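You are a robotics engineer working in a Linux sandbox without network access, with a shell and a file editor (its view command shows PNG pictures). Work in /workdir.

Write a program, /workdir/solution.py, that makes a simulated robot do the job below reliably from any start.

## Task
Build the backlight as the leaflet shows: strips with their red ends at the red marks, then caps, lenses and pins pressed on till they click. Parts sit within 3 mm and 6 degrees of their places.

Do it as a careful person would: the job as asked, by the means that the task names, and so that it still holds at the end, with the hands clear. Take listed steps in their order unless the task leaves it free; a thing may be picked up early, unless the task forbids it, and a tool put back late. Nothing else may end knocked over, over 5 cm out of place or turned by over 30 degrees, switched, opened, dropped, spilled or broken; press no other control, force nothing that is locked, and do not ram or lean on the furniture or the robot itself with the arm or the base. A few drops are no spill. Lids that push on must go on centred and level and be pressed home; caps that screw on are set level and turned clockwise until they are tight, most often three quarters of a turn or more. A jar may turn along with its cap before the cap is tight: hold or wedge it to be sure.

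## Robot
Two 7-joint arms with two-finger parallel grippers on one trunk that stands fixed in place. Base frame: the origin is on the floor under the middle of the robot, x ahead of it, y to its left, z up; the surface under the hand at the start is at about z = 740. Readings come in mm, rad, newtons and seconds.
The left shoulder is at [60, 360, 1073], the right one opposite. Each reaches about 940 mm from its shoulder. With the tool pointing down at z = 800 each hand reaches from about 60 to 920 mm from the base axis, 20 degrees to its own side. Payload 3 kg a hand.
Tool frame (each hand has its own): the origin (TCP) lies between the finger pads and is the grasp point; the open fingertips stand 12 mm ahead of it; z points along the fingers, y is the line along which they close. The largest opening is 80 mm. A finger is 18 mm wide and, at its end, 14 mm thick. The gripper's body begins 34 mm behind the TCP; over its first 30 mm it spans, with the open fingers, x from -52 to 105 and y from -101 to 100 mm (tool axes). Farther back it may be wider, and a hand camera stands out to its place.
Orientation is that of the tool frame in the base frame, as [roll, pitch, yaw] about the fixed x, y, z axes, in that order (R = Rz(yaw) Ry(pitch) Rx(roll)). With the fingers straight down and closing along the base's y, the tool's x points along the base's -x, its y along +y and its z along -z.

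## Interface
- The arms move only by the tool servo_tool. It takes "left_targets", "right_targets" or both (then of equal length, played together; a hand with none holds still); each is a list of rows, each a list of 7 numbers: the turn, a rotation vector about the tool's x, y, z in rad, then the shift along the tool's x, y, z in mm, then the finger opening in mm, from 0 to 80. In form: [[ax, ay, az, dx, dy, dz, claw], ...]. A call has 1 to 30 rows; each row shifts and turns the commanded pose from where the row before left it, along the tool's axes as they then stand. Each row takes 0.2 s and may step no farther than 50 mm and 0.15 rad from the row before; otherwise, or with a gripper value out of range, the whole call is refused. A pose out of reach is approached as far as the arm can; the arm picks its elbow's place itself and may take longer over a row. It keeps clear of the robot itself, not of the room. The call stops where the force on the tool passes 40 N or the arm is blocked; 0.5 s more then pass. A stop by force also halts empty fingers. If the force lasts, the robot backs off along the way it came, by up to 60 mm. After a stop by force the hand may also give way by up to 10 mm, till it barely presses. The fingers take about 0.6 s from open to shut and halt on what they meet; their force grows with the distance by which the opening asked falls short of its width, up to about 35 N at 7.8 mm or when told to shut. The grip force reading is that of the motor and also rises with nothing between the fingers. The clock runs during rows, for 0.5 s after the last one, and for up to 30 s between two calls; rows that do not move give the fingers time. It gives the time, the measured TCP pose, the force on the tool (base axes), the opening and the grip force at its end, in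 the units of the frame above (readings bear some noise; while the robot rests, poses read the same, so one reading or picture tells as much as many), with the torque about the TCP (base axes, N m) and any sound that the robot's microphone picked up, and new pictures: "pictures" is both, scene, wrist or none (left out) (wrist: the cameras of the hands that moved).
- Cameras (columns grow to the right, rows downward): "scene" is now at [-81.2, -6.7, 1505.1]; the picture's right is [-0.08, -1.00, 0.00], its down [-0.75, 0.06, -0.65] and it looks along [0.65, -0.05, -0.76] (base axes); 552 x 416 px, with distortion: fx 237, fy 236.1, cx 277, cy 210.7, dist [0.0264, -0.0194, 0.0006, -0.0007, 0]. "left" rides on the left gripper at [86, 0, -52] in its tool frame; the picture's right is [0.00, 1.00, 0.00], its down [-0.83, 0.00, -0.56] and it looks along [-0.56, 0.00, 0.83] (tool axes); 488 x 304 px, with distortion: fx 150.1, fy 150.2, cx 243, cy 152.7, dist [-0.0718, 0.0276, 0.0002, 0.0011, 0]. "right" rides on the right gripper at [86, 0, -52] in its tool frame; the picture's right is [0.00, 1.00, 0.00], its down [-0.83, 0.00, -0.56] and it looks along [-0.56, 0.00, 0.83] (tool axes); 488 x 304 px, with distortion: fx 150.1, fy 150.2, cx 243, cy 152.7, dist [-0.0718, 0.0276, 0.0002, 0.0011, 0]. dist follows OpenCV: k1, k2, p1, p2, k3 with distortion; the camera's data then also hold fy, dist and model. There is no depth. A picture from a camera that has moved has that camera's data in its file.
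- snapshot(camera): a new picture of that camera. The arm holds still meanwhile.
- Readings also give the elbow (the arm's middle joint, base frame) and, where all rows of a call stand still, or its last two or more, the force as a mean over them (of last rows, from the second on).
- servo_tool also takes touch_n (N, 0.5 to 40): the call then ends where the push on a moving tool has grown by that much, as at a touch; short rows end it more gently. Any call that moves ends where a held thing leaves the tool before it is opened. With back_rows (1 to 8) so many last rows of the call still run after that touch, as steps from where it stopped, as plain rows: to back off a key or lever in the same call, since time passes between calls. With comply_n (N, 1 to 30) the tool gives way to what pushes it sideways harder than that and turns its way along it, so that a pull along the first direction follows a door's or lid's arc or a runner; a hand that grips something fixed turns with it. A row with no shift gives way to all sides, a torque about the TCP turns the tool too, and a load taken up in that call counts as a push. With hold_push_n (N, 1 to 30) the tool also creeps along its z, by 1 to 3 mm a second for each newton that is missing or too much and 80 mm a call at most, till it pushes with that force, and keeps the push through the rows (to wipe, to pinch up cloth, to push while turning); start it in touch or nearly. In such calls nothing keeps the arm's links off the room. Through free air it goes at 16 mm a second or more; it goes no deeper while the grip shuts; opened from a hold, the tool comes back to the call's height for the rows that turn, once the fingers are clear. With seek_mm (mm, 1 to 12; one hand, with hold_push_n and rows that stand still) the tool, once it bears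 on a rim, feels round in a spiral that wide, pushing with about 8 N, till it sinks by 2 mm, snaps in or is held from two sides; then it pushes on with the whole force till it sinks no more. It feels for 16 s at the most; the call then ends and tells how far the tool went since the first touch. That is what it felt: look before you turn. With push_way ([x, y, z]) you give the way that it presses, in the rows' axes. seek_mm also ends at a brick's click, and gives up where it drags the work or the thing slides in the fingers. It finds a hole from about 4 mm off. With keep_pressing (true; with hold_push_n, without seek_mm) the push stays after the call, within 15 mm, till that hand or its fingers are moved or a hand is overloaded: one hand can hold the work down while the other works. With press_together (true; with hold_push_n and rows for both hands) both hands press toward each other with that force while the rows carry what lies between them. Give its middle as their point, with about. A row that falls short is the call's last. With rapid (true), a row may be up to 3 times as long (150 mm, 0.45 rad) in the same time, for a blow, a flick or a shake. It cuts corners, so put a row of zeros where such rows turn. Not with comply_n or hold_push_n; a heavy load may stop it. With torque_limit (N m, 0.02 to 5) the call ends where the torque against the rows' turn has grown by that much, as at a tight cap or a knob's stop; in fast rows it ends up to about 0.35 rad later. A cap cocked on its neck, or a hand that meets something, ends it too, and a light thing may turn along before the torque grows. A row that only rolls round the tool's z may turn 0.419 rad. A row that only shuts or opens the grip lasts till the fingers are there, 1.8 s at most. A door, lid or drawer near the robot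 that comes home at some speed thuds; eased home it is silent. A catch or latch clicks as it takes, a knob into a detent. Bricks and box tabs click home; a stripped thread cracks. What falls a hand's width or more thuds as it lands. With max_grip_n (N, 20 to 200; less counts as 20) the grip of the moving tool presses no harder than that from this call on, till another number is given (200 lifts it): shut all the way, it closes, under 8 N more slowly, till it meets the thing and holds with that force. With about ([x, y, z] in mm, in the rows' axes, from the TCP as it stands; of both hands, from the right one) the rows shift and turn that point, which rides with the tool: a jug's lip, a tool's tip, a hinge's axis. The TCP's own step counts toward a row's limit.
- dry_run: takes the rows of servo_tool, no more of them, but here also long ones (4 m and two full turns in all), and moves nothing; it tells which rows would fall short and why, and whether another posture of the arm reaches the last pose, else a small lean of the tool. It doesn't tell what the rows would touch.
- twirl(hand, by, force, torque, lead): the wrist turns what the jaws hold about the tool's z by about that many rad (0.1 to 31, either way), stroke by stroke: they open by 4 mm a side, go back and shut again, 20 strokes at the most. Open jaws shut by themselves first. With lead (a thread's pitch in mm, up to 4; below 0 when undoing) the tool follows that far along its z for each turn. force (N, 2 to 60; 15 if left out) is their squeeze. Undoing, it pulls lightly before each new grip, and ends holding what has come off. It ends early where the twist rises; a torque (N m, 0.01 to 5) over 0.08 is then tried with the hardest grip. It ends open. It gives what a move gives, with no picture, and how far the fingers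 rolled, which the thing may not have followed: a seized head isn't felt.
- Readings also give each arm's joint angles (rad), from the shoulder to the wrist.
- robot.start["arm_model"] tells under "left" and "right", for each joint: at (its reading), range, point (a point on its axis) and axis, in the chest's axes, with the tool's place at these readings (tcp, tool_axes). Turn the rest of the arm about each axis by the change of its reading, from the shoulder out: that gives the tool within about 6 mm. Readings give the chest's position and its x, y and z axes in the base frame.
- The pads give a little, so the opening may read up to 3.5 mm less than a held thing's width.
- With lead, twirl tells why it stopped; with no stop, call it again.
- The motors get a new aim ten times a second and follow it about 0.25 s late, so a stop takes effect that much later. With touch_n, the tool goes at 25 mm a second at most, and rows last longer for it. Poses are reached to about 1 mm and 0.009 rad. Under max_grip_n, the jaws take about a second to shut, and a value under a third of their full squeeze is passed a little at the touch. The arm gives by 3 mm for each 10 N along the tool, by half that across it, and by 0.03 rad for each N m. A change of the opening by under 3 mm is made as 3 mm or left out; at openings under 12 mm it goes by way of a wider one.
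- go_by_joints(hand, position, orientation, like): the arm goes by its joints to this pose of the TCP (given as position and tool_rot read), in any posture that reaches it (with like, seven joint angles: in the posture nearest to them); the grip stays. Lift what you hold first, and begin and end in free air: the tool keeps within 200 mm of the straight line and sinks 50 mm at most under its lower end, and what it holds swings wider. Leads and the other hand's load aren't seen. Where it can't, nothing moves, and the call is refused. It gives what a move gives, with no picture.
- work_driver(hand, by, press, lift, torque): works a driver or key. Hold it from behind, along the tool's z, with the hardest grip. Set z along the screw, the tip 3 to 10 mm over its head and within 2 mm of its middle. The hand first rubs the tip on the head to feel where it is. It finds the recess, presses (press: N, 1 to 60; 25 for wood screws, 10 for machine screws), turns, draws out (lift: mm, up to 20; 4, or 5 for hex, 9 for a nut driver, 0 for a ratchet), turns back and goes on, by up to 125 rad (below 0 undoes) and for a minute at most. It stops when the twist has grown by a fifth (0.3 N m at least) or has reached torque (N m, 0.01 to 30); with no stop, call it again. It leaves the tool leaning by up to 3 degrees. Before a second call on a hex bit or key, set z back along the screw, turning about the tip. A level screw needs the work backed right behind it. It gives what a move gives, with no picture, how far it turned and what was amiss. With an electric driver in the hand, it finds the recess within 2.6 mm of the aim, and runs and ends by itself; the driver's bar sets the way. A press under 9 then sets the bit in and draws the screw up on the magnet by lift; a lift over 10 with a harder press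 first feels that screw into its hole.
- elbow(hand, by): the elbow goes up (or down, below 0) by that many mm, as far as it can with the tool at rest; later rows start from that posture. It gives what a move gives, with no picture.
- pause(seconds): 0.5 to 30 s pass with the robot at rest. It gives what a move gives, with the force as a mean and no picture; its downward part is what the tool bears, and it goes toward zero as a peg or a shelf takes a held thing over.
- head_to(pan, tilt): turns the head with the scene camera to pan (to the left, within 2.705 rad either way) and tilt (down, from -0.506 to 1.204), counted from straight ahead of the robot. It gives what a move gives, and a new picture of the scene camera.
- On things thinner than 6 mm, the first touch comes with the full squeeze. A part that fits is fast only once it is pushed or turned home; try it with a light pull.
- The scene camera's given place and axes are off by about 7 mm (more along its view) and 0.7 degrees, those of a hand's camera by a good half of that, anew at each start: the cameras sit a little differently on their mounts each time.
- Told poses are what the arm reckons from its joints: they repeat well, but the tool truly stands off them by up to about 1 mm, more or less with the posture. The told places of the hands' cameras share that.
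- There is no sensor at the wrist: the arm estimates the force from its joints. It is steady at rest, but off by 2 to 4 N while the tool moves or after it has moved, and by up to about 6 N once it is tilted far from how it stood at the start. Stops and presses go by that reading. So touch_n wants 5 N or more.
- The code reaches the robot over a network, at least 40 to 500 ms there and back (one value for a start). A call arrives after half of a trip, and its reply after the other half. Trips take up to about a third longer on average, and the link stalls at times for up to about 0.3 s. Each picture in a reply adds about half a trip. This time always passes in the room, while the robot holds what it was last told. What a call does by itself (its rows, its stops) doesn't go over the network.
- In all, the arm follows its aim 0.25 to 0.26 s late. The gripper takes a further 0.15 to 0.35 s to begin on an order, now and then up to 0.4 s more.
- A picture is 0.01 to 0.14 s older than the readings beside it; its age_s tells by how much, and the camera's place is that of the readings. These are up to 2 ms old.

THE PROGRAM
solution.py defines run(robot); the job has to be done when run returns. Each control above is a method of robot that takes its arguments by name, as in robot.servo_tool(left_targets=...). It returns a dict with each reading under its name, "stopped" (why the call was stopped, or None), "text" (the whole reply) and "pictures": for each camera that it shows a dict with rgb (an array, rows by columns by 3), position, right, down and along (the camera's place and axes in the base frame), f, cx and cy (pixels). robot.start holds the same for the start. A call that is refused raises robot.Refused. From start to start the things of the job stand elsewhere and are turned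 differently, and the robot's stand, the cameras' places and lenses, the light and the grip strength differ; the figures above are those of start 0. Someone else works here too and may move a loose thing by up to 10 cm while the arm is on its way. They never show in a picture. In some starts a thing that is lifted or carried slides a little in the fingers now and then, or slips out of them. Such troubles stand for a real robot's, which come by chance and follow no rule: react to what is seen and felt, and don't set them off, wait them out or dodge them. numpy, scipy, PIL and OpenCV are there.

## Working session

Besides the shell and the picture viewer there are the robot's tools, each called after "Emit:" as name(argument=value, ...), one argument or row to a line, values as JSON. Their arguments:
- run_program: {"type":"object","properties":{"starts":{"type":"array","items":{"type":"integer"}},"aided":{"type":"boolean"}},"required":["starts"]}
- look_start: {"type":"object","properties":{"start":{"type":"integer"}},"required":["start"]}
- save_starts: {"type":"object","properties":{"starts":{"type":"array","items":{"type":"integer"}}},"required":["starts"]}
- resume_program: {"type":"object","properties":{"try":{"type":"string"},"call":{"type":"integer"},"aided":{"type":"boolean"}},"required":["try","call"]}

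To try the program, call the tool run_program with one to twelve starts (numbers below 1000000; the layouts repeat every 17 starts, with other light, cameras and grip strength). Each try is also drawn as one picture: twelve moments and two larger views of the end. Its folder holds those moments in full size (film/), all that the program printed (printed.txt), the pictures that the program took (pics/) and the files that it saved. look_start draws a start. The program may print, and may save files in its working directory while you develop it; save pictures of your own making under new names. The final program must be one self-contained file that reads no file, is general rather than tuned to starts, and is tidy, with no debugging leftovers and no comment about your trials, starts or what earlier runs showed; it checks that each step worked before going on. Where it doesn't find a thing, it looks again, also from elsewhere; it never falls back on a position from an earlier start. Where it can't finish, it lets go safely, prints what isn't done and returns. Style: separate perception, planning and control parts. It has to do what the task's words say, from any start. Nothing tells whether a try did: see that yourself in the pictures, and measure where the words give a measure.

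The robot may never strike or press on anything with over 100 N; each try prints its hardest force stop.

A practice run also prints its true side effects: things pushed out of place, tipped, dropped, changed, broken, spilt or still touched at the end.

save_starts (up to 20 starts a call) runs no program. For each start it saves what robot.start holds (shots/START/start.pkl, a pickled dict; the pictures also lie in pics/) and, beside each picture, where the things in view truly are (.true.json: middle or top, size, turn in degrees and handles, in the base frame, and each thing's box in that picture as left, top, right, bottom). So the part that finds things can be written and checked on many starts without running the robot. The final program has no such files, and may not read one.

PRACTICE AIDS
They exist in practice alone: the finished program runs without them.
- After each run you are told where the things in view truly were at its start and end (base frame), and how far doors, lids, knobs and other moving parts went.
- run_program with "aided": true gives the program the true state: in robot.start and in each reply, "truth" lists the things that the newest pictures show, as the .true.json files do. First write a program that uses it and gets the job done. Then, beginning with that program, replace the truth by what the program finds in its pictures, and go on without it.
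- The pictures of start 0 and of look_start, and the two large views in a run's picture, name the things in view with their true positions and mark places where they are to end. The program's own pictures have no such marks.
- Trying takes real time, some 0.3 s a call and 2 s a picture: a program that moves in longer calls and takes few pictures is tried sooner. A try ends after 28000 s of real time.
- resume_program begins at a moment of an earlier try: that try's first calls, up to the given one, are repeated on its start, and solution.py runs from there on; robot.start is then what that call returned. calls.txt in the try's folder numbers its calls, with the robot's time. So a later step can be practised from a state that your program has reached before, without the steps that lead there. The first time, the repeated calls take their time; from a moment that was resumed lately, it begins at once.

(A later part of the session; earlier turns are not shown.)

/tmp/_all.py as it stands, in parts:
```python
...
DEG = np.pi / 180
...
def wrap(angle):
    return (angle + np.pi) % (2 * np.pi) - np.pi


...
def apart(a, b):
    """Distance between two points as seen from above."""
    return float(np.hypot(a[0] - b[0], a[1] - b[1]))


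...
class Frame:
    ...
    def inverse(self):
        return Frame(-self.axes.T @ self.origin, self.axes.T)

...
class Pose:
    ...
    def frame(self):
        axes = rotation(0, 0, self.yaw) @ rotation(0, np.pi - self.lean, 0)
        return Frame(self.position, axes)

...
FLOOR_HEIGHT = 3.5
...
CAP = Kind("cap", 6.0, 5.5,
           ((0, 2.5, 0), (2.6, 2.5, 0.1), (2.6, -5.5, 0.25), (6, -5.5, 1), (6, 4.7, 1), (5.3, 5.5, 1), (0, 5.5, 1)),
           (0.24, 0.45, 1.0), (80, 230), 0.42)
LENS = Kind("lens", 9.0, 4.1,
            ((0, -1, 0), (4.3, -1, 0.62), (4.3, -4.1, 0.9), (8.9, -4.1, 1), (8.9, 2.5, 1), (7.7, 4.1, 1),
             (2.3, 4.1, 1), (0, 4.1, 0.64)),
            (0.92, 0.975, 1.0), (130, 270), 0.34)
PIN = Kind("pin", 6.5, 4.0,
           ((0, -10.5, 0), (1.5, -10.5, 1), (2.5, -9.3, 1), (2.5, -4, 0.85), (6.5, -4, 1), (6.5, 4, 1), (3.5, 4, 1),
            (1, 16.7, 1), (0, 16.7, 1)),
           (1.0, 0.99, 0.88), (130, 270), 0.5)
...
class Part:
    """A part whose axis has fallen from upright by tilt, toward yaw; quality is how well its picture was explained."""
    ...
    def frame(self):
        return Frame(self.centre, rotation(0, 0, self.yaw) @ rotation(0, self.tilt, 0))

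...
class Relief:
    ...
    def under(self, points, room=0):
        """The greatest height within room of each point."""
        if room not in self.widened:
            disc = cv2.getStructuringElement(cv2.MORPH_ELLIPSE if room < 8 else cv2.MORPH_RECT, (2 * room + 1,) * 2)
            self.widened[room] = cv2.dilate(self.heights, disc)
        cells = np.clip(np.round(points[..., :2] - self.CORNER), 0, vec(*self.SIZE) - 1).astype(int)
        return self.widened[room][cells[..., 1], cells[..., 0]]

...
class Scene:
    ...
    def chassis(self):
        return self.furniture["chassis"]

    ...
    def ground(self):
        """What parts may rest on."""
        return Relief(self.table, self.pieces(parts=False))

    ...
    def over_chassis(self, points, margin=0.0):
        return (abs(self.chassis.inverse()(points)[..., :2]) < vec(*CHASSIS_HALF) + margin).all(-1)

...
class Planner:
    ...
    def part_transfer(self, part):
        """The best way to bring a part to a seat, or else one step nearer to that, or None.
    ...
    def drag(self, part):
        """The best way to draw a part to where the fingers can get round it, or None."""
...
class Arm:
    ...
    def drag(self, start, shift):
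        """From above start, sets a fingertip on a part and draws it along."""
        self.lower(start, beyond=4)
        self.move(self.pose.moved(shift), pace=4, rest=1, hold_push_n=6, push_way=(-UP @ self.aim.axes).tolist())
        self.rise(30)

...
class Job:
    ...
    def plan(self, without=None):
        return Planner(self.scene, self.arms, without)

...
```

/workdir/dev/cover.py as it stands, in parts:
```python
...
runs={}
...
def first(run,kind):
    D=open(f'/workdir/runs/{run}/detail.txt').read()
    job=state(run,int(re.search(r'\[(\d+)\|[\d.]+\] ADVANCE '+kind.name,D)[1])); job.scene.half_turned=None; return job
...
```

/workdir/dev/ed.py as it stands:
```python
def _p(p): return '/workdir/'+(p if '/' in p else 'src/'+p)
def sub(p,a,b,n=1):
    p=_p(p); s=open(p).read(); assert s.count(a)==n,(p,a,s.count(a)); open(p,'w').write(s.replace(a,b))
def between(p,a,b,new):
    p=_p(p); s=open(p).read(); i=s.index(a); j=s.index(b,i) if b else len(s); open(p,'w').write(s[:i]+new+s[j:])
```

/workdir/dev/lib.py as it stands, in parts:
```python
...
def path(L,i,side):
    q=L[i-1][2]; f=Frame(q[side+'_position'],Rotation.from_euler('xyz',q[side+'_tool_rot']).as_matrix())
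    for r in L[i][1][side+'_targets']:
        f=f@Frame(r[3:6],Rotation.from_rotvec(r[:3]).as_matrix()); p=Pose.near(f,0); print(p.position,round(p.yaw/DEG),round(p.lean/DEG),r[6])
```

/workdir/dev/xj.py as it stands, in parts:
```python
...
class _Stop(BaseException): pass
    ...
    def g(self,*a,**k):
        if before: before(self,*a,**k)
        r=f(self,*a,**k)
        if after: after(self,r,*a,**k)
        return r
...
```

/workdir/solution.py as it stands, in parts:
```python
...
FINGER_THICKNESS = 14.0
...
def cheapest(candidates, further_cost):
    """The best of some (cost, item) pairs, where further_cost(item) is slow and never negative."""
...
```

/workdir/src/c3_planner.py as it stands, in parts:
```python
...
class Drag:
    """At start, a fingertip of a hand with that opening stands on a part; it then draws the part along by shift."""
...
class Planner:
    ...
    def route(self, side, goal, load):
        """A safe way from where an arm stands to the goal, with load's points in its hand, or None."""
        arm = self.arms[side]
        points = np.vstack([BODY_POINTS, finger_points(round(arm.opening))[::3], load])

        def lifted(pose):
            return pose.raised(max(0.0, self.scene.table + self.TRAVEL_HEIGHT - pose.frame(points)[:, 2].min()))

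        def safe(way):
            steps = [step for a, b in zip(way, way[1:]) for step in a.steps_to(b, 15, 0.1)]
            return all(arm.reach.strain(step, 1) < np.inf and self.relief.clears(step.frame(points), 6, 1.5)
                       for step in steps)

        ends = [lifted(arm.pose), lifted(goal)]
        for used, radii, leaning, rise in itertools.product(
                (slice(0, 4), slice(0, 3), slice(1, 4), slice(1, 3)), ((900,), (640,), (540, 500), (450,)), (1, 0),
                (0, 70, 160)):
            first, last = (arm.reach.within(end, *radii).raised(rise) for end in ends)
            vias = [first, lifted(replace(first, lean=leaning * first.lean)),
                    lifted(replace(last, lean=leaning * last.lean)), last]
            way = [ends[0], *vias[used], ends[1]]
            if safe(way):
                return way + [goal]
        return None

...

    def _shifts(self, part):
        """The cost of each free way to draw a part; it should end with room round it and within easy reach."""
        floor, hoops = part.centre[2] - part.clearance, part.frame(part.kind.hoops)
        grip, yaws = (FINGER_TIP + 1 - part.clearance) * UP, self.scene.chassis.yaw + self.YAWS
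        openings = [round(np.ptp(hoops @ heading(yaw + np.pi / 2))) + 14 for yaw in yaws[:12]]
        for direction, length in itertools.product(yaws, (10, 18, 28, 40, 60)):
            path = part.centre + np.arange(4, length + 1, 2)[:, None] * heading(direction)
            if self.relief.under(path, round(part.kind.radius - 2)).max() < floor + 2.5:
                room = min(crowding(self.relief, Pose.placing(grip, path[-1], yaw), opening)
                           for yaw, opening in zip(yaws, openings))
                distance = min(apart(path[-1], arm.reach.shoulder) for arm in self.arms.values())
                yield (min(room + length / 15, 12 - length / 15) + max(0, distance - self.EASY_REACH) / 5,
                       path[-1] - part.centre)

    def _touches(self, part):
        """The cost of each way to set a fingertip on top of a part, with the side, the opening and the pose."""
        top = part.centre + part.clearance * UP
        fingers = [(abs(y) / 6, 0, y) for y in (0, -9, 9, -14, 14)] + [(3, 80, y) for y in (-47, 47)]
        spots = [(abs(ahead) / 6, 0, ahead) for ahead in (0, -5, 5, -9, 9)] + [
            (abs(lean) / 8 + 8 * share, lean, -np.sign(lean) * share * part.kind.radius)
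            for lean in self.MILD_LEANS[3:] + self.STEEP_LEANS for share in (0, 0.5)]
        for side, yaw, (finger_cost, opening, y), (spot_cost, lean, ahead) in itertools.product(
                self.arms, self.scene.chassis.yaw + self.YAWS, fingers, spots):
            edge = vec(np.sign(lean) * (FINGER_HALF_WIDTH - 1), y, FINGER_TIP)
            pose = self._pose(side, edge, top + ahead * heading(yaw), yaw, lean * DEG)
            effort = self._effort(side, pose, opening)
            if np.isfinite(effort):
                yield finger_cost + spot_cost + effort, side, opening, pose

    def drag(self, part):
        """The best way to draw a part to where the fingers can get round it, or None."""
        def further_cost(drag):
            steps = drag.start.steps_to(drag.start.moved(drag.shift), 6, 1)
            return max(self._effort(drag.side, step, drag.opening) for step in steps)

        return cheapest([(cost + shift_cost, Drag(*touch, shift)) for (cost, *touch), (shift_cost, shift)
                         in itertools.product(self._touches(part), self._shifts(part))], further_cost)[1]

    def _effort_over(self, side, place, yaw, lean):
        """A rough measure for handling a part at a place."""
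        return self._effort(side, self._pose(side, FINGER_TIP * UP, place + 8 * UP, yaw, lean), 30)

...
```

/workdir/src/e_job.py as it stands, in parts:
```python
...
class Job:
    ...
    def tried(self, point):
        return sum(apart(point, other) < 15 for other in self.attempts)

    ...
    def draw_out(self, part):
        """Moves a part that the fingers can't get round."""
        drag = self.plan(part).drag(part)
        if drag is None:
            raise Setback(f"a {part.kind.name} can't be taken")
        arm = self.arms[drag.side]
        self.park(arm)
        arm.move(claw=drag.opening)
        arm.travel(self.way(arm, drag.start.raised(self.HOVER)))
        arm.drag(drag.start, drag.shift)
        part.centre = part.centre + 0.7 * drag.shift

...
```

```bash
cd /workdir && cat > dev/cover3.py <<'E'
import sys; sys.path.insert(0,'/workdir/dev')
from cover2 import *
K={'cap':CAP,'lens':LENS,'pin':PIN}
def cases3(n):
    out=[]; rng=np.random.default_rng(2)
    for lay,run in sorted(runs.items()):
        for kind in (CAP,LENS,PIN):
            job=first(run,kind); sc=job.scene; g=sc.ground(); k=0
            while k<n:
                tilt=rng.choice({CAP:[0,90,90,180],LENS:[0,180,0,180,90],PIN:[90]}[kind])*DEG
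                p=Part(kind,np.zeros(3),rng.uniform(0,6.283),tilt)
                p.centre=sc.chassis((rng.uniform(-168,168),rng.uniform(-100,100),FLOOR_HEIGHT+p.clearance))
                H=p.frame(kind.hoops)
                if not sc.over_chassis(H,-3).all() or (H[:,2]-g.under(H)).min()<-0.3: continue
                out.append((lay,kind.name,p.centre,p.yaw,tilt)); k+=1
    return out
def three(case):
    lay,name,c,yaw,tilt=case; kind=K[name]
    job=first(runs[lay],kind); p=Part(kind,c,yaw,tilt); job.scene.parts.append(p); loc=job.scene.chassis.inverse()(c)
    out=f'{lay} {name} {loc[:2].round()} t{tilt/DEG:.0f} y{wrap(yaw-job.scene.chassis.yaw)/DEG:.0f}:'; res='many'
    for n in range(4):
        t=time.time(); plan=job.plan(p); tr=plan.part_transfer(p)
        if tr: out+=f' TAKE l{tr.pick.lean/DEG:.0f}/{tr.put_lean/DEG:.0f} {time.time()-t:.0f}s'; res=('steep' if abs(tr.pick.lean-tr.put_lean)<.01 and abs(tr.pick.lean)>31*DEG else 'ok') if n==0 else 'drag'; break
        d=plan.drag(p)
        if not d: out+=f' NONE {time.time()-t:.0f}s'; res='NONE'; break
        out+=f' DRAG op{d.opening} l{d.start.lean/DEG:.0f} {(d.shift@job.scene.chassis.axes)[:2].round()} {time.time()-t:.0f}s;'; p.centre=p.centre+d.shift
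    return res,out
if __name__=='__main__':
    import collections
    C=cases3(6)
    with Pool(2) as P: R=P.map(three,C,1)
    print(collections.Counter(r for r,s in R))
    for r,s in R:
        if r!='ok': print(r,s)
E
time python3 dev/cover3.py
```

```text
Counter({'ok': 217, 'drag': 48, 'many': 4, 'steep': 1})
drag 0 cap [-10.  39.] t90 y-44: DRAG op0 l0 [16. -9.] 7s; TAKE l0/0 1s
drag 0 lens [ 65. -32.] t0 y162: DRAG op0 l0 [28.  0.] 7s; TAKE l0/0 1s
drag 0 pin [-4. 24.] t90 y145: DRAG op0 l0 [17.  5.] 6s; TAKE l0/0 2s
many 0 pin [-61. -90.] t90 y143: DRAG op0 l0 [9. 5.] 6s; DRAG op0 l0 [18.  0.] 6s; DRAG op0 l0 [10.  0.] 6s; DRAG op0 l0 [10.  0.] 6s;
drag 0 pin [-66.  23.] t90 y141: DRAG op0 l0 [-27.   7.] 6s; TAKE l0/0 3s
drag 1 lens [-153.   25.] t0 y44: DRAG op0 l0 [27.  7.] 6s; TAKE l0/0 2s
drag 1 lens [145. -29.] t0 y-133: DRAG op0 l0 [-28.   0.] 7s; TAKE l0/0 1s
drag 1 lens [148.  24.] t90 y69: DRAG op0 l0 [-27.   7.] 7s; TAKE l0/0 1s
drag 1 pin [ 77. -78.] t90 y23: DRAG op0 l-20 [-9. -5.] 7s; TAKE l-20/-20 6s
drag 2 cap [-160.   35.] t0 y5: DRAG op0 l0 [ 39. -10.] 7s; TAKE l0/0 1s
drag 2 pin [-100.   87.] t90 y147: DRAG op0 l0 [10. -3.] 6s; TAKE l0/0 2s
drag 2 pin [  4. -89.] t90 y-149: DRAG op80 l0 [-60.   0.] 3s; DRAG op0 l0 [7. 7.] 3s; TAKE l0/0 3s
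drag 2 pin [-135.   88.] t90 y161: DRAG op0 l0 [10. -0.] 6s; TAKE l0/0 2s
drag 3 cap [150. -39.] t90 y-30: DRAG op0 l0 [-27.   7.] 7s; TAKE l0/0 2s
drag 3 lens [ 18. -21.] t0 y-46: DRAG op0 l0 [-27.  -7.] 7s; TAKE l0/0 1s
many 3 pin [ 45. -86.] t90 y44: DRAG op0 l0 [-10.   3.] 6s; DRAG op0 l0 [10. -0.] 6s; DRAG op0 l0 [-10.   0.] 6s; DRAG op0 l0 [10. -0.] 6s;
drag 3 pin [152.  79.] t90 y37: DRAG op0 l0 [9. 5.] 6s; TAKE l0/0 3s
drag 4 lens [-158.   84.] t90 y-106: DRAG op0 l0 [40.  0.] 5s; TAKE l0/0 1s
drag 4 pin [-149.  -23.] t90 y146: DRAG op0 l0 [27. -7.] 6s; TAKE l0/0 2s
drag 6 cap [159.  93.] t180 y-97: DRAG op0 l0 [ 5. -9.] 7s; DRAG op0 l0 [-40.   0.] 7s; TAKE l30/-50 1s
many 6 lens [153. -20.] t180 y-7: DRAG op0 l0 [ 7. -7.] 7s; DRAG op0 l0 [  0. -10.] 7s; DRAG op0 l0 [-0. 10.] 7s; DRAG op0 l0 [  0. -10.] 7s;
many 6 pin [ 31. -89.] t90 y-37: DRAG op0 l0 [10.  3.] 6s; DRAG op0 l0 [10. -0.] 6s; DRAG op0 l0 [10. -0.] 6s; DRAG op0 l0 [-10.   3.] 6s;
drag 7 lens [ 64. -39.] t0 y-126: DRAG op0 l0 [27.  7.] 7s; TAKE l0/0 2s
drag 7 pin [-154.   22.] t90 y96: DRAG op0 l0 [27.  7.] 5s; TAKE l0/0 2s
drag 7 pin [140.  81.] t90 y21: DRAG op0 l0 [-17.   5.] 5s; TAKE l0/0 3s
drag 8 cap [-148.  -90.] t180 y175: DRAG op0 l0 [17.  5.] 10s; TAKE l30/-50 3s
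drag 8 cap [-150.  -78.] t180 y-137: DRAG op80 l0 [27. -7.] 10s; TAKE l30/-50 3s
drag 8 pin [-11.  42.] t90 y-8: DRAG op0 l0 [ 24. -14.] 6s; TAKE l0/0 2s
drag 8 pin [-151.  -30.] t90 y100: DRAG op0 l0 [28.  0.] 6s; TAKE l0/0 1s
drag 9 cap [-157.   28.] t90 y-25: DRAG op0 l0 [40. -0.] 7s; TAKE l0/0 1s
drag 9 lens [ 62. -24.] t180 y55: DRAG op0 l0 [27. -7.] 8s; TAKE l35/-50 0s
drag 10 lens [-145.  -39.] t90 y91: DRAG op0 l0 [27.  7.] 7s; TAKE l0/0 1s
drag 10 lens [-147.  -83.] t0 y-48: DRAG op0 l0 [28. -0.] 7s; TAKE l0/0 1s
drag 10 pin [-159.  -30.] t90 y115: DRAG op0 l0 [40.  0.] 6s; TAKE l0/0 1s
drag 10 pin [144.  22.] t90 y88: DRAG op0 l20 [-39.  10.] 3s; TAKE l0/0 1s
drag 10 pin [-89. -91.] t90 y-149: DRAG op0 l0 [-17.   5.] 6s; TAKE l0/0 2s
drag 12 cap [160.  20.] t90 y-165: DRAG op0 l0 [ 3. 10.] 6s; DRAG op0 l0 [-40.   0.] 6s; TAKE l0/0 2s
drag 12 cap [-152.  -86.] t90 y125: DRAG op0 l0 [-10.   0.] 7s; DRAG op0 l0 [40.  0.] 7s; TAKE l0/0 2s
drag 12 cap [-15.  25.] t90 y86: DRAG op0 l0 [18.  0.] 7s; TAKE l35/-50 2s
drag 12 pin [ 20. -80.] t90 y-25: DRAG op0 l0 [ 9. -5.] 6s; TAKE l0/0 3s
drag 13 cap [-67.  40.] t90 y-112: DRAG op0 l0 [-16.  -9.] 7s; TAKE l0/0 2s
drag 13 lens [-16.  37.] t180 y-18: DRAG op0 l0 [17. -5.] 8s; TAKE l35/-50 1s
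steep 13 pin [-69.  38.] t90 y11: TAKE l35/35 4s
drag 13 pin [-16.  34.] t90 y-136: DRAG op0 l0 [27. -7.] 6s; TAKE l0/0 2s
drag 13 pin [-145.   86.] t90 y158: DRAG op0 l0 [28.  0.] 5s; TAKE l0/0 2s
drag 13 pin [115. -80.] t90 y159: DRAG op0 l0 [-9. -5.] 6s; TAKE l0/0 2s
drag 14 lens [-146.  -39.] t180 y-86: DRAG op0 l20 [39. 10.] 3s; TAKE l35/-50 0s
drag 14 pin [-147.   22.] t90 y122: DRAG op0 l30 [39. 10.] 2s; TAKE l20/20 1s
drag 14 pin [-27. -83.] t90 y152: DRAG op0 l0 [-10.  -3.] 5s; TAKE l0/0 2s
drag 15 pin [-104.   93.] t90 y159: DRAG op0 l0 [-7. -7.] 5s; TAKE l0/0 2s
drag 16 cap [-144.  -87.] t90 y105: DRAG op0 l0 [18.  0.] 7s; TAKE l0/0 1s
drag 16 lens [-59.  37.] t180 y168: DRAG op0 l0 [-27.  -7.] 6s; TAKE l0/0 1s
drag 16 lens [ 20. -30.] t0 y139: DRAG op0 l0 [-28.  -0.] 7s; TAKE l0/0 1s
real	7m36.035s
user	14m58.929s
sys	0m4.623s
```

```bash
cd /workdir && python3 - <<'E'
import sys; sys.path.insert(0,'/workdir/dev')
from ed import *
f='c3_planner.py'
sub(f,'''    def _shifts(self, part):
        """The cost of each free way to draw a part; it should end with room round it and within easy reach."""
''','''    def _shifts(self, part, tried):
        """The cost of each free way to draw a part to a roomy place within easy reach, other than those tried."""
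''')
sub(f,'''                yield (min(room + length / 15, 12 - length / 15) + max(0, distance - self.EASY_REACH) / 5,
                       path[-1] - part.centre)
''','''                yield (min(room + length / 15, 12 - length / 15) + max(0, distance - self.EASY_REACH) / 5
                       + 4 * sum(apart(path[-1], point) < 8 for point in tried), path[-1] - part.centre)
''')
sub(f,'def drag(self, part):','def drag(self, part, tried):')
sub(f,'self._shifts(part))], further_cost)[1]','self._shifts(part, tried))], further_cost)[1]')
sub('e_job.py','self.plan(part).drag(part)','self.plan(part).drag(part, self.attempts)')
for d in ('dev/cover2.py','dev/cover3.py'):
    sub(d,'d=plan.drag(p)','tried.append(p.centre); d=plan.drag(p,tried)')
    sub(d,'range(4):\n','range(8):\n')
    sub(d,'job=first(runs[lay],kind); p=','tried=[]; job=first(runs[lay],kind); p=')
sub('dev/cover3.py','    C=cases3(6)\n','''    C=cases3(6)
    if 'hard' in sys.argv: C=[c for c in C if any(c[0]==l and apart(first(runs[l],K[c[1]]).scene.chassis.inverse()(c[2]),xy)<1.5 for l,xy in ((0,(-61,-90)),(3,(45,-86)),(6,(153,-20)),(6,(31,-89)),(6,(159,93)),(12,(160,20)),(12,(-152,-86)),(2,(4,-89))))]
''')
E
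time python3 dev/cover3.py hard; time python3 dev/cover2.py | cut -c1-150
```

```text
Counter({'drag': 6, 'many': 2})
many 0 pin [-61. -90.] t90 y143: DRAG op0 l0 [9. 5.] 6s; DRAG op0 l0 [18.  0.] 6s; DRAG op0 l0 [10.  0.] 6s; DRAG op0 l0 [10.  0.] 6s; DRAG op0 l0 [10.  0.] 6s; DRAG op0 l0 [10.  0.] 6s; DRAG op0 l0 [10.  0.] 6s; DRAG op0 l0 [10.  0.] 6s;
drag 2 pin [  4. -89.] t90 y-149: DRAG op80 l0 [-60.   0.] 3s; DRAG op0 l0 [7. 7.] 4s; TAKE l0/0 4s
many 3 pin [ 45. -86.] t90 y44: DRAG op0 l0 [-10.   3.] 6s; DRAG op0 l0 [-10.   0.] 6s; DRAG op0 l0 [-10.   0.] 6s; DRAG op0 l0 [-10.   0.] 7s; DRAG op0 l0 [-10.   0.] 7s; DRAG op0 l0 [-10.   0.] 7s; DRAG op0 l0 [-10.   0.] 7s; DRAG op0 l0 [-10.   0.] 6s;
drag 6 cap [159.  93.] t180 y-97: DRAG op0 l0 [ 5. -9.] 7s; DRAG op0 l0 [-40.   0.] 7s; TAKE l30/-50 1s
drag 6 lens [153. -20.] t180 y-7: DRAG op0 l0 [ 7. -7.] 7s; DRAG op0 l0 [  0. -10.] 7s; DRAG op0 l0 [-40.   0.] 7s; TAKE l0/0 1s
drag 6 pin [ 31. -89.] t90 y-37: DRAG op0 l0 [10.  3.] 6s; DRAG op0 l0 [10. -0.] 7s; DRAG op0 l0 [10. -0.] 6s; DRAG op0 l0 [10.  3.] 7s; TAKE l0/0 3s
drag 12 cap [160.  20.] t90 y-165: DRAG op0 l0 [ 3. 10.] 6s; DRAG op0 l0 [-40.   0.] 6s; TAKE l0/0 2s
drag 12 cap [-152.  -86.] t90 y125: DRAG op0 l0 [-10.   0.] 7s; DRAG op0 l0 [40.  0.] 6s; TAKE l0/0 2s
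1 lens [896. 198.] r851: DRAG op0 (884,202,762.6 y115 l-50) [-49.  34.] routeTrue 2s; lookTrue TAKE (846,232,755.3 y-0 l10) seatTrue routeTrue strain0
4 lens [879. -36.] r880: lookTrue TAKE (875,-37,757.3 y195 l-40) seatFalse routeTrue strain2.7 1s
4 lens [920. 240.] r869: DRAG op0 (917,242,763.0 y-21 l30) [-56.  21.] routeTrue 2s; lookTrue TAKE (862,265,756.1 y-60 l35) seatFalse routeTrue strain
6 lens [936. 272.] r881: DRAG op80 (905,236,762.7 y-42 l30) [-59.  12.] routeTrue 2s; lookTrue TAKE (877,284,754.8 y-15 l10) seatTrue routeTrue strain
6 lens [971. 236.] r919: NONE 2s
12 lens [933. 251.] r880: DRAG op80 (890,231,763.7 y117 l-40) [-57.  19.] routeTrue 2s; lookTrue TAKE (874,271,756.1 y-30 l10) seatTrue routeTrue stra
12 lens [944. 271.] r888: DRAG op80 (906,244,763.8 y-48 l35) [-40.  45.] routeTrue 2s; lookTrue TAKE (905,316,756.9 y0 l20) seatTrue routeTrue strain0
14 cap [ 946. -333.] r887: lookTrue TAKE (937,-333,756.4 y180 l-40) seatFalse routeTrue strain2.8 1s
14 cap [ 962. -520.] r916: NONE 2s
14 lens [899. 101.] r878: DRAG op80 (880,144,762.8 y-155 l-30) [-17.   6.] routeTrue 2s; lookTrue TAKE (883,107,756.5 y-180 l-30) seatTrue routeTrue s
14 lens [973. 228.] r923: NONE 2s
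14 lens [985. 222.] r936: NONE 2s
14 lens [965. 281.] r909: NONE 2s
15 lens [931. 293.] r874: lookTrue TAKE (929,293,756.1 y-15 l35) seatFalse routeTrue strain2.0 2s
16 lens [884. 190.] r842: DRAG op80 (910,229,762.9 y-34 l35) [-12.  59.] routeTrue 2s; lookTrue TAKE (871,250,755.2 y-30 l10) seatTrue routeTrue strai
16 lens [908. 196.] r864: DRAG op80 (861,195,762.3 y101 l-50) [-27.  54.] routeTrue 2s; lookTrue TAKE (883,249,756.0 y-30 l20) seatTrue routeTrue stra
2 cap [ 918. -371.] r858: lookTrue TAKE (913,-376,755.4 y-135 l-50) seatFalse routeTrue strain1.0 1s
real	1m51.453s
user	3m29.337s
sys	0m0.523s

real	0m20.540s
user	0m39.220s
sys	0m0.447s
```

```bash
cd /workdir && python3 - <<'E'
import sys; sys.path.insert(0,'/workdir/dev')
from ed import *
f='c3_planner.py'
between(f,'        return cheapest([(cost + shift_cost, Drag(','    def _effort_over(','''        pairs = itertools.product(self._touches(part), self._shifts(part, tried))
        candidates = [(cost + shift_cost, Drag(*touch, shift)) for (cost, *touch), (shift_cost, shift) in pairs]
        return cheapest(candidates, further_cost)[1]

''')
between(f,'        for used, radii, leaning, rise in itertools.product(','            first, last =','''        selections = (slice(0, 4), slice(0, 3), slice(1, 4), slice(1, 3))
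        limits = ((900,), (640,), (540, 500), (450,))
        for selection, radii, leaning, rise in itertools.product(selections, limits, (1, 0), (0, 70, 160)):
''')
sub(f,'vias[used]','vias[selection]')
sub(f,'''        fingers = [(abs(y) / 6, 0, y) for y in (0, -9, 9, -14, 14)] + [(3, 80, y) for y in (-47, 47)]
''','''        fingers = [(abs(y) / 6, 0, y) for y in (0, -9, 9, -14, 14)] + [
            (3, 80, sign * (80 + FINGER_THICKNESS) / 2) for sign in (-1, 1)]
''')
sub(f,'for lean in self.MILD_LEANS[3:] + self.STEEP_LEANS for share','for lean in (-20, 20, -30, 30, *self.STEEP_LEANS) for share')
E
cat src/*.py > solution.py && python3 -m py_compile solution.py && awk 'length>120' solution.py; python3 -m pyflakes solution.py 2>&1 | head; diff bak/final_029.py solution.py; python3 dev/cover2.py | cut -c1-90 | head -5; grep -nE "open\(|pickle|truth|start [0-9]|trial" solution.py; cp solution.py bak/final_035.py
```

```text
python3.13: No module named pyflakes
1554a1555,1563
> @dataclass
> class Drag:
>     """At start, a fingertip of a hand with that opening stands on a part; it then draws the part along by shift."""
>     side: str
>     opening: float
>     start: Pose
>     shift: np.ndarray
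> 
> 
1560a1570,1571
>     MILD_LEANS = (0, -10, 10, -20, 20, -30, 30)
>     STEEP_LEANS = (35, -40, -50)
1561a1573
>     EASY_REACH = 780.0
1601c1613,1615
<         for radii, leaning, rise in itertools.product(((900,), (640,), (540, 500), (450,)), (1, 0), (0, 70, 160)):
---
>         selections = (slice(0, 4), slice(0, 3), slice(1, 4), slice(1, 3))
>         limits = ((900,), (640,), (540, 500), (450,))
>         for selection, radii, leaning, rise in itertools.product(selections, limits, (1, 0), (0, 70, 160)):
1605c1619
<             way = [ends[0], *vias, ends[1]]
---
>             way = [ends[0], *vias[selection], ends[1]]
1745c1759
<             for yaw, lean in itertools.product(self.YAWS, (0, -10, 10, -20, 20, -30, 30)):
---
>             for yaw, lean in itertools.product(self.YAWS, self.MILD_LEANS + (() if advance else self.STEEP_LEANS)):
1810,1814c1824,1827
<     def drag(self, part):
<         """How shut fingertips, set on top of a part, can draw it into the open: the side and both poses, or None."""
<         floor, top = part.centre[2] - part.clearance, part.centre + part.clearance * UP
<         grip, hoops = (FINGER_TIP + 1 - part.clearance) * UP, part.frame(part.kind.hoops)
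<         yaws = self.scene.chassis.yaw + self.YAWS
---
>     def _shifts(self, part, tried):
>         """The cost of each free way to draw a part to a roomy place within easy reach, other than those tried."""
>         floor, hoops = part.centre[2] - part.clearance, part.frame(part.kind.hoops)
>         grip, yaws = (FINGER_TIP + 1 - part.clearance) * UP, self.scene.chassis.yaw + self.YAWS
1816,1817c1829
<         shifts = []
<         for direction, length in itertools.product(yaws, (10, 18, 28, 40)):
---
>         for direction, length in itertools.product(yaws, (10, 18, 28, 40, 60)):
1822,1829c1834,1862
<                 shifts.append((min(room + length / 15, 12 - length / 15), path[-1] - part.centre))
<         touches = [(np.hypot(x, y) / 6, side, self._pose(side, vec(x, y, FINGER_TIP), top, yaw, 0.0))
<                    for side in self.arms for yaw in yaws for x in (0, -5, 5, -9, 9) for y in (0, -9, 9, -14, 14)]
<         touches = [(cost + self._effort(side, pose, 0), side, pose) for cost, side, pose in touches]
<         candidates = [(cost + shift_cost, (side, pose, pose.moved(shift)))
<                       for cost, side, pose in touches for shift_cost, shift in shifts]
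<         return cheapest(candidates, lambda choice: max(self._effort(choice[0], step, 0)
<                                                        for step in choice[1].steps_to(choice[2], 6, 1)))[1]
---
>                 distance = min(apart(path[-1], arm.reach.shoulder) for arm in self.arms.values())
>                 yield (min(room + length / 15, 12 - length / 15) + max(0, distance - self.EASY_REACH) / 5
>                        + 4 * sum(apart(path[-1], point) < 8 for point in tried), path[-1] - part.centre)
> 
>     def _touches(self, part):
>         """The cost of each way to set a fingertip on top of a part, with the side, the opening and the pose."""
>         top = part.centre + part.clearance * UP
>         fingers = [(abs(y) / 6, 0, y) for y in (0, -9, 9, -14, 14)] + [
>             (3, 80, sign * (80 + FINGER_THICKNESS) / 2) for sign in (-1, 1)]
>         spots = [(abs(ahead) / 6, 0, ahead) for ahead in (0, -5, 5, -9, 9)] + [
>             (abs(lean) / 8 + 8 * share, lean, -np.sign(lean) * share * part.kind.radius)
>             for lean in (-20, 20, -30, 30, *self.STEEP_LEANS) for share in (0, 0.5)]
>         for side, yaw, (finger_cost, opening, y), (spot_cost, lean, ahead) in itertools.product(
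>                 self.arms, self.scene.chassis.yaw + self.YAWS, fingers, spots):
>             edge = vec(np.sign(lean) * (FINGER_HALF_WIDTH - 1), y, FINGER_TIP)
>             pose = self._pose(side, edge, top + ahead * heading(yaw), yaw, lean * DEG)
>             effort = self._effort(side, pose, opening)
>             if np.isfinite(effort):
>                 yield finger_cost + spot_cost + effort, side, opening, pose
> 
>     def drag(self, part, tried):
>         """The best way to draw a part to where the fingers can get round it, or None."""
>         def further_cost(drag):
>             steps = drag.start.steps_to(drag.start.moved(drag.shift), 6, 1)
>             return max(self._effort(drag.side, step, drag.opening) for step in steps)
> 
>         pairs = itertools.product(self._touches(part), self._shifts(part, tried))
>         candidates = [(cost + shift_cost, Drag(*touch, shift)) for (cost, *touch), (shift_cost, shift) in pairs]
>         return cheapest(candidates, further_cost)[1]
2129,2130c2162,2163
<     def drag(self, start, end):
<         """From above start, sets the fingertips on a part and draws it along."""
---
>     def drag(self, start, shift):
>         """From above start, sets a fingertip on a part and draws it along."""
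2132c2165
<         self.move(self.pose.moved(end.position - start.position), pace=4, rest=1, hold_push_n=6)
---
>         self.move(self.pose.moved(shift), pace=4, rest=1, hold_push_n=6, push_way=(-UP @ self.aim.axes).tolist())
2510,2511c2543,2544
<         choice = self.plan(part).drag(part)
<         if choice is None:
---
>         drag = self.plan(part).drag(part, self.attempts)
>         if drag is None:
2513,2517c2546,2551
<         side, start, end = choice
<         arm = self.arms[side]
<         arm.travel(self.way(arm, start.raised(self.HOVER)), claw=0)
<         arm.drag(start, end)
<         part.centre = part.centre + 0.7 * (end.position - start.position)
---
>         arm = self.arms[drag.side]
>         self.park(arm)
>         arm.move(claw=drag.opening)
>         arm.travel(self.way(arm, drag.start.raised(self.HOVER)))
>         arm.drag(drag.start, drag.shift)
>         part.centre = part.centre + 0.7 * drag.shift
1 lens [896. 198.] r851: DRAG op0 (884,202,762.6 y115 l-50) [-49.  34.] routeTrue 2s; look
4 lens [879. -36.] r880: lookTrue TAKE (875,-37,757.3 y195 l-40) seatFalse routeTrue strai
4 lens [920. 240.] r869: DRAG op0 (917,242,763.0 y-21 l30) [-56.  21.] routeTrue 2s; lookT
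6 lens [936. 272.] r881: DRAG op80 (905,236,762.7 y-42 l30) [-59.  12.] routeTrue 2s; look
6 lens [971. 236.] r919: NONE 2s
```

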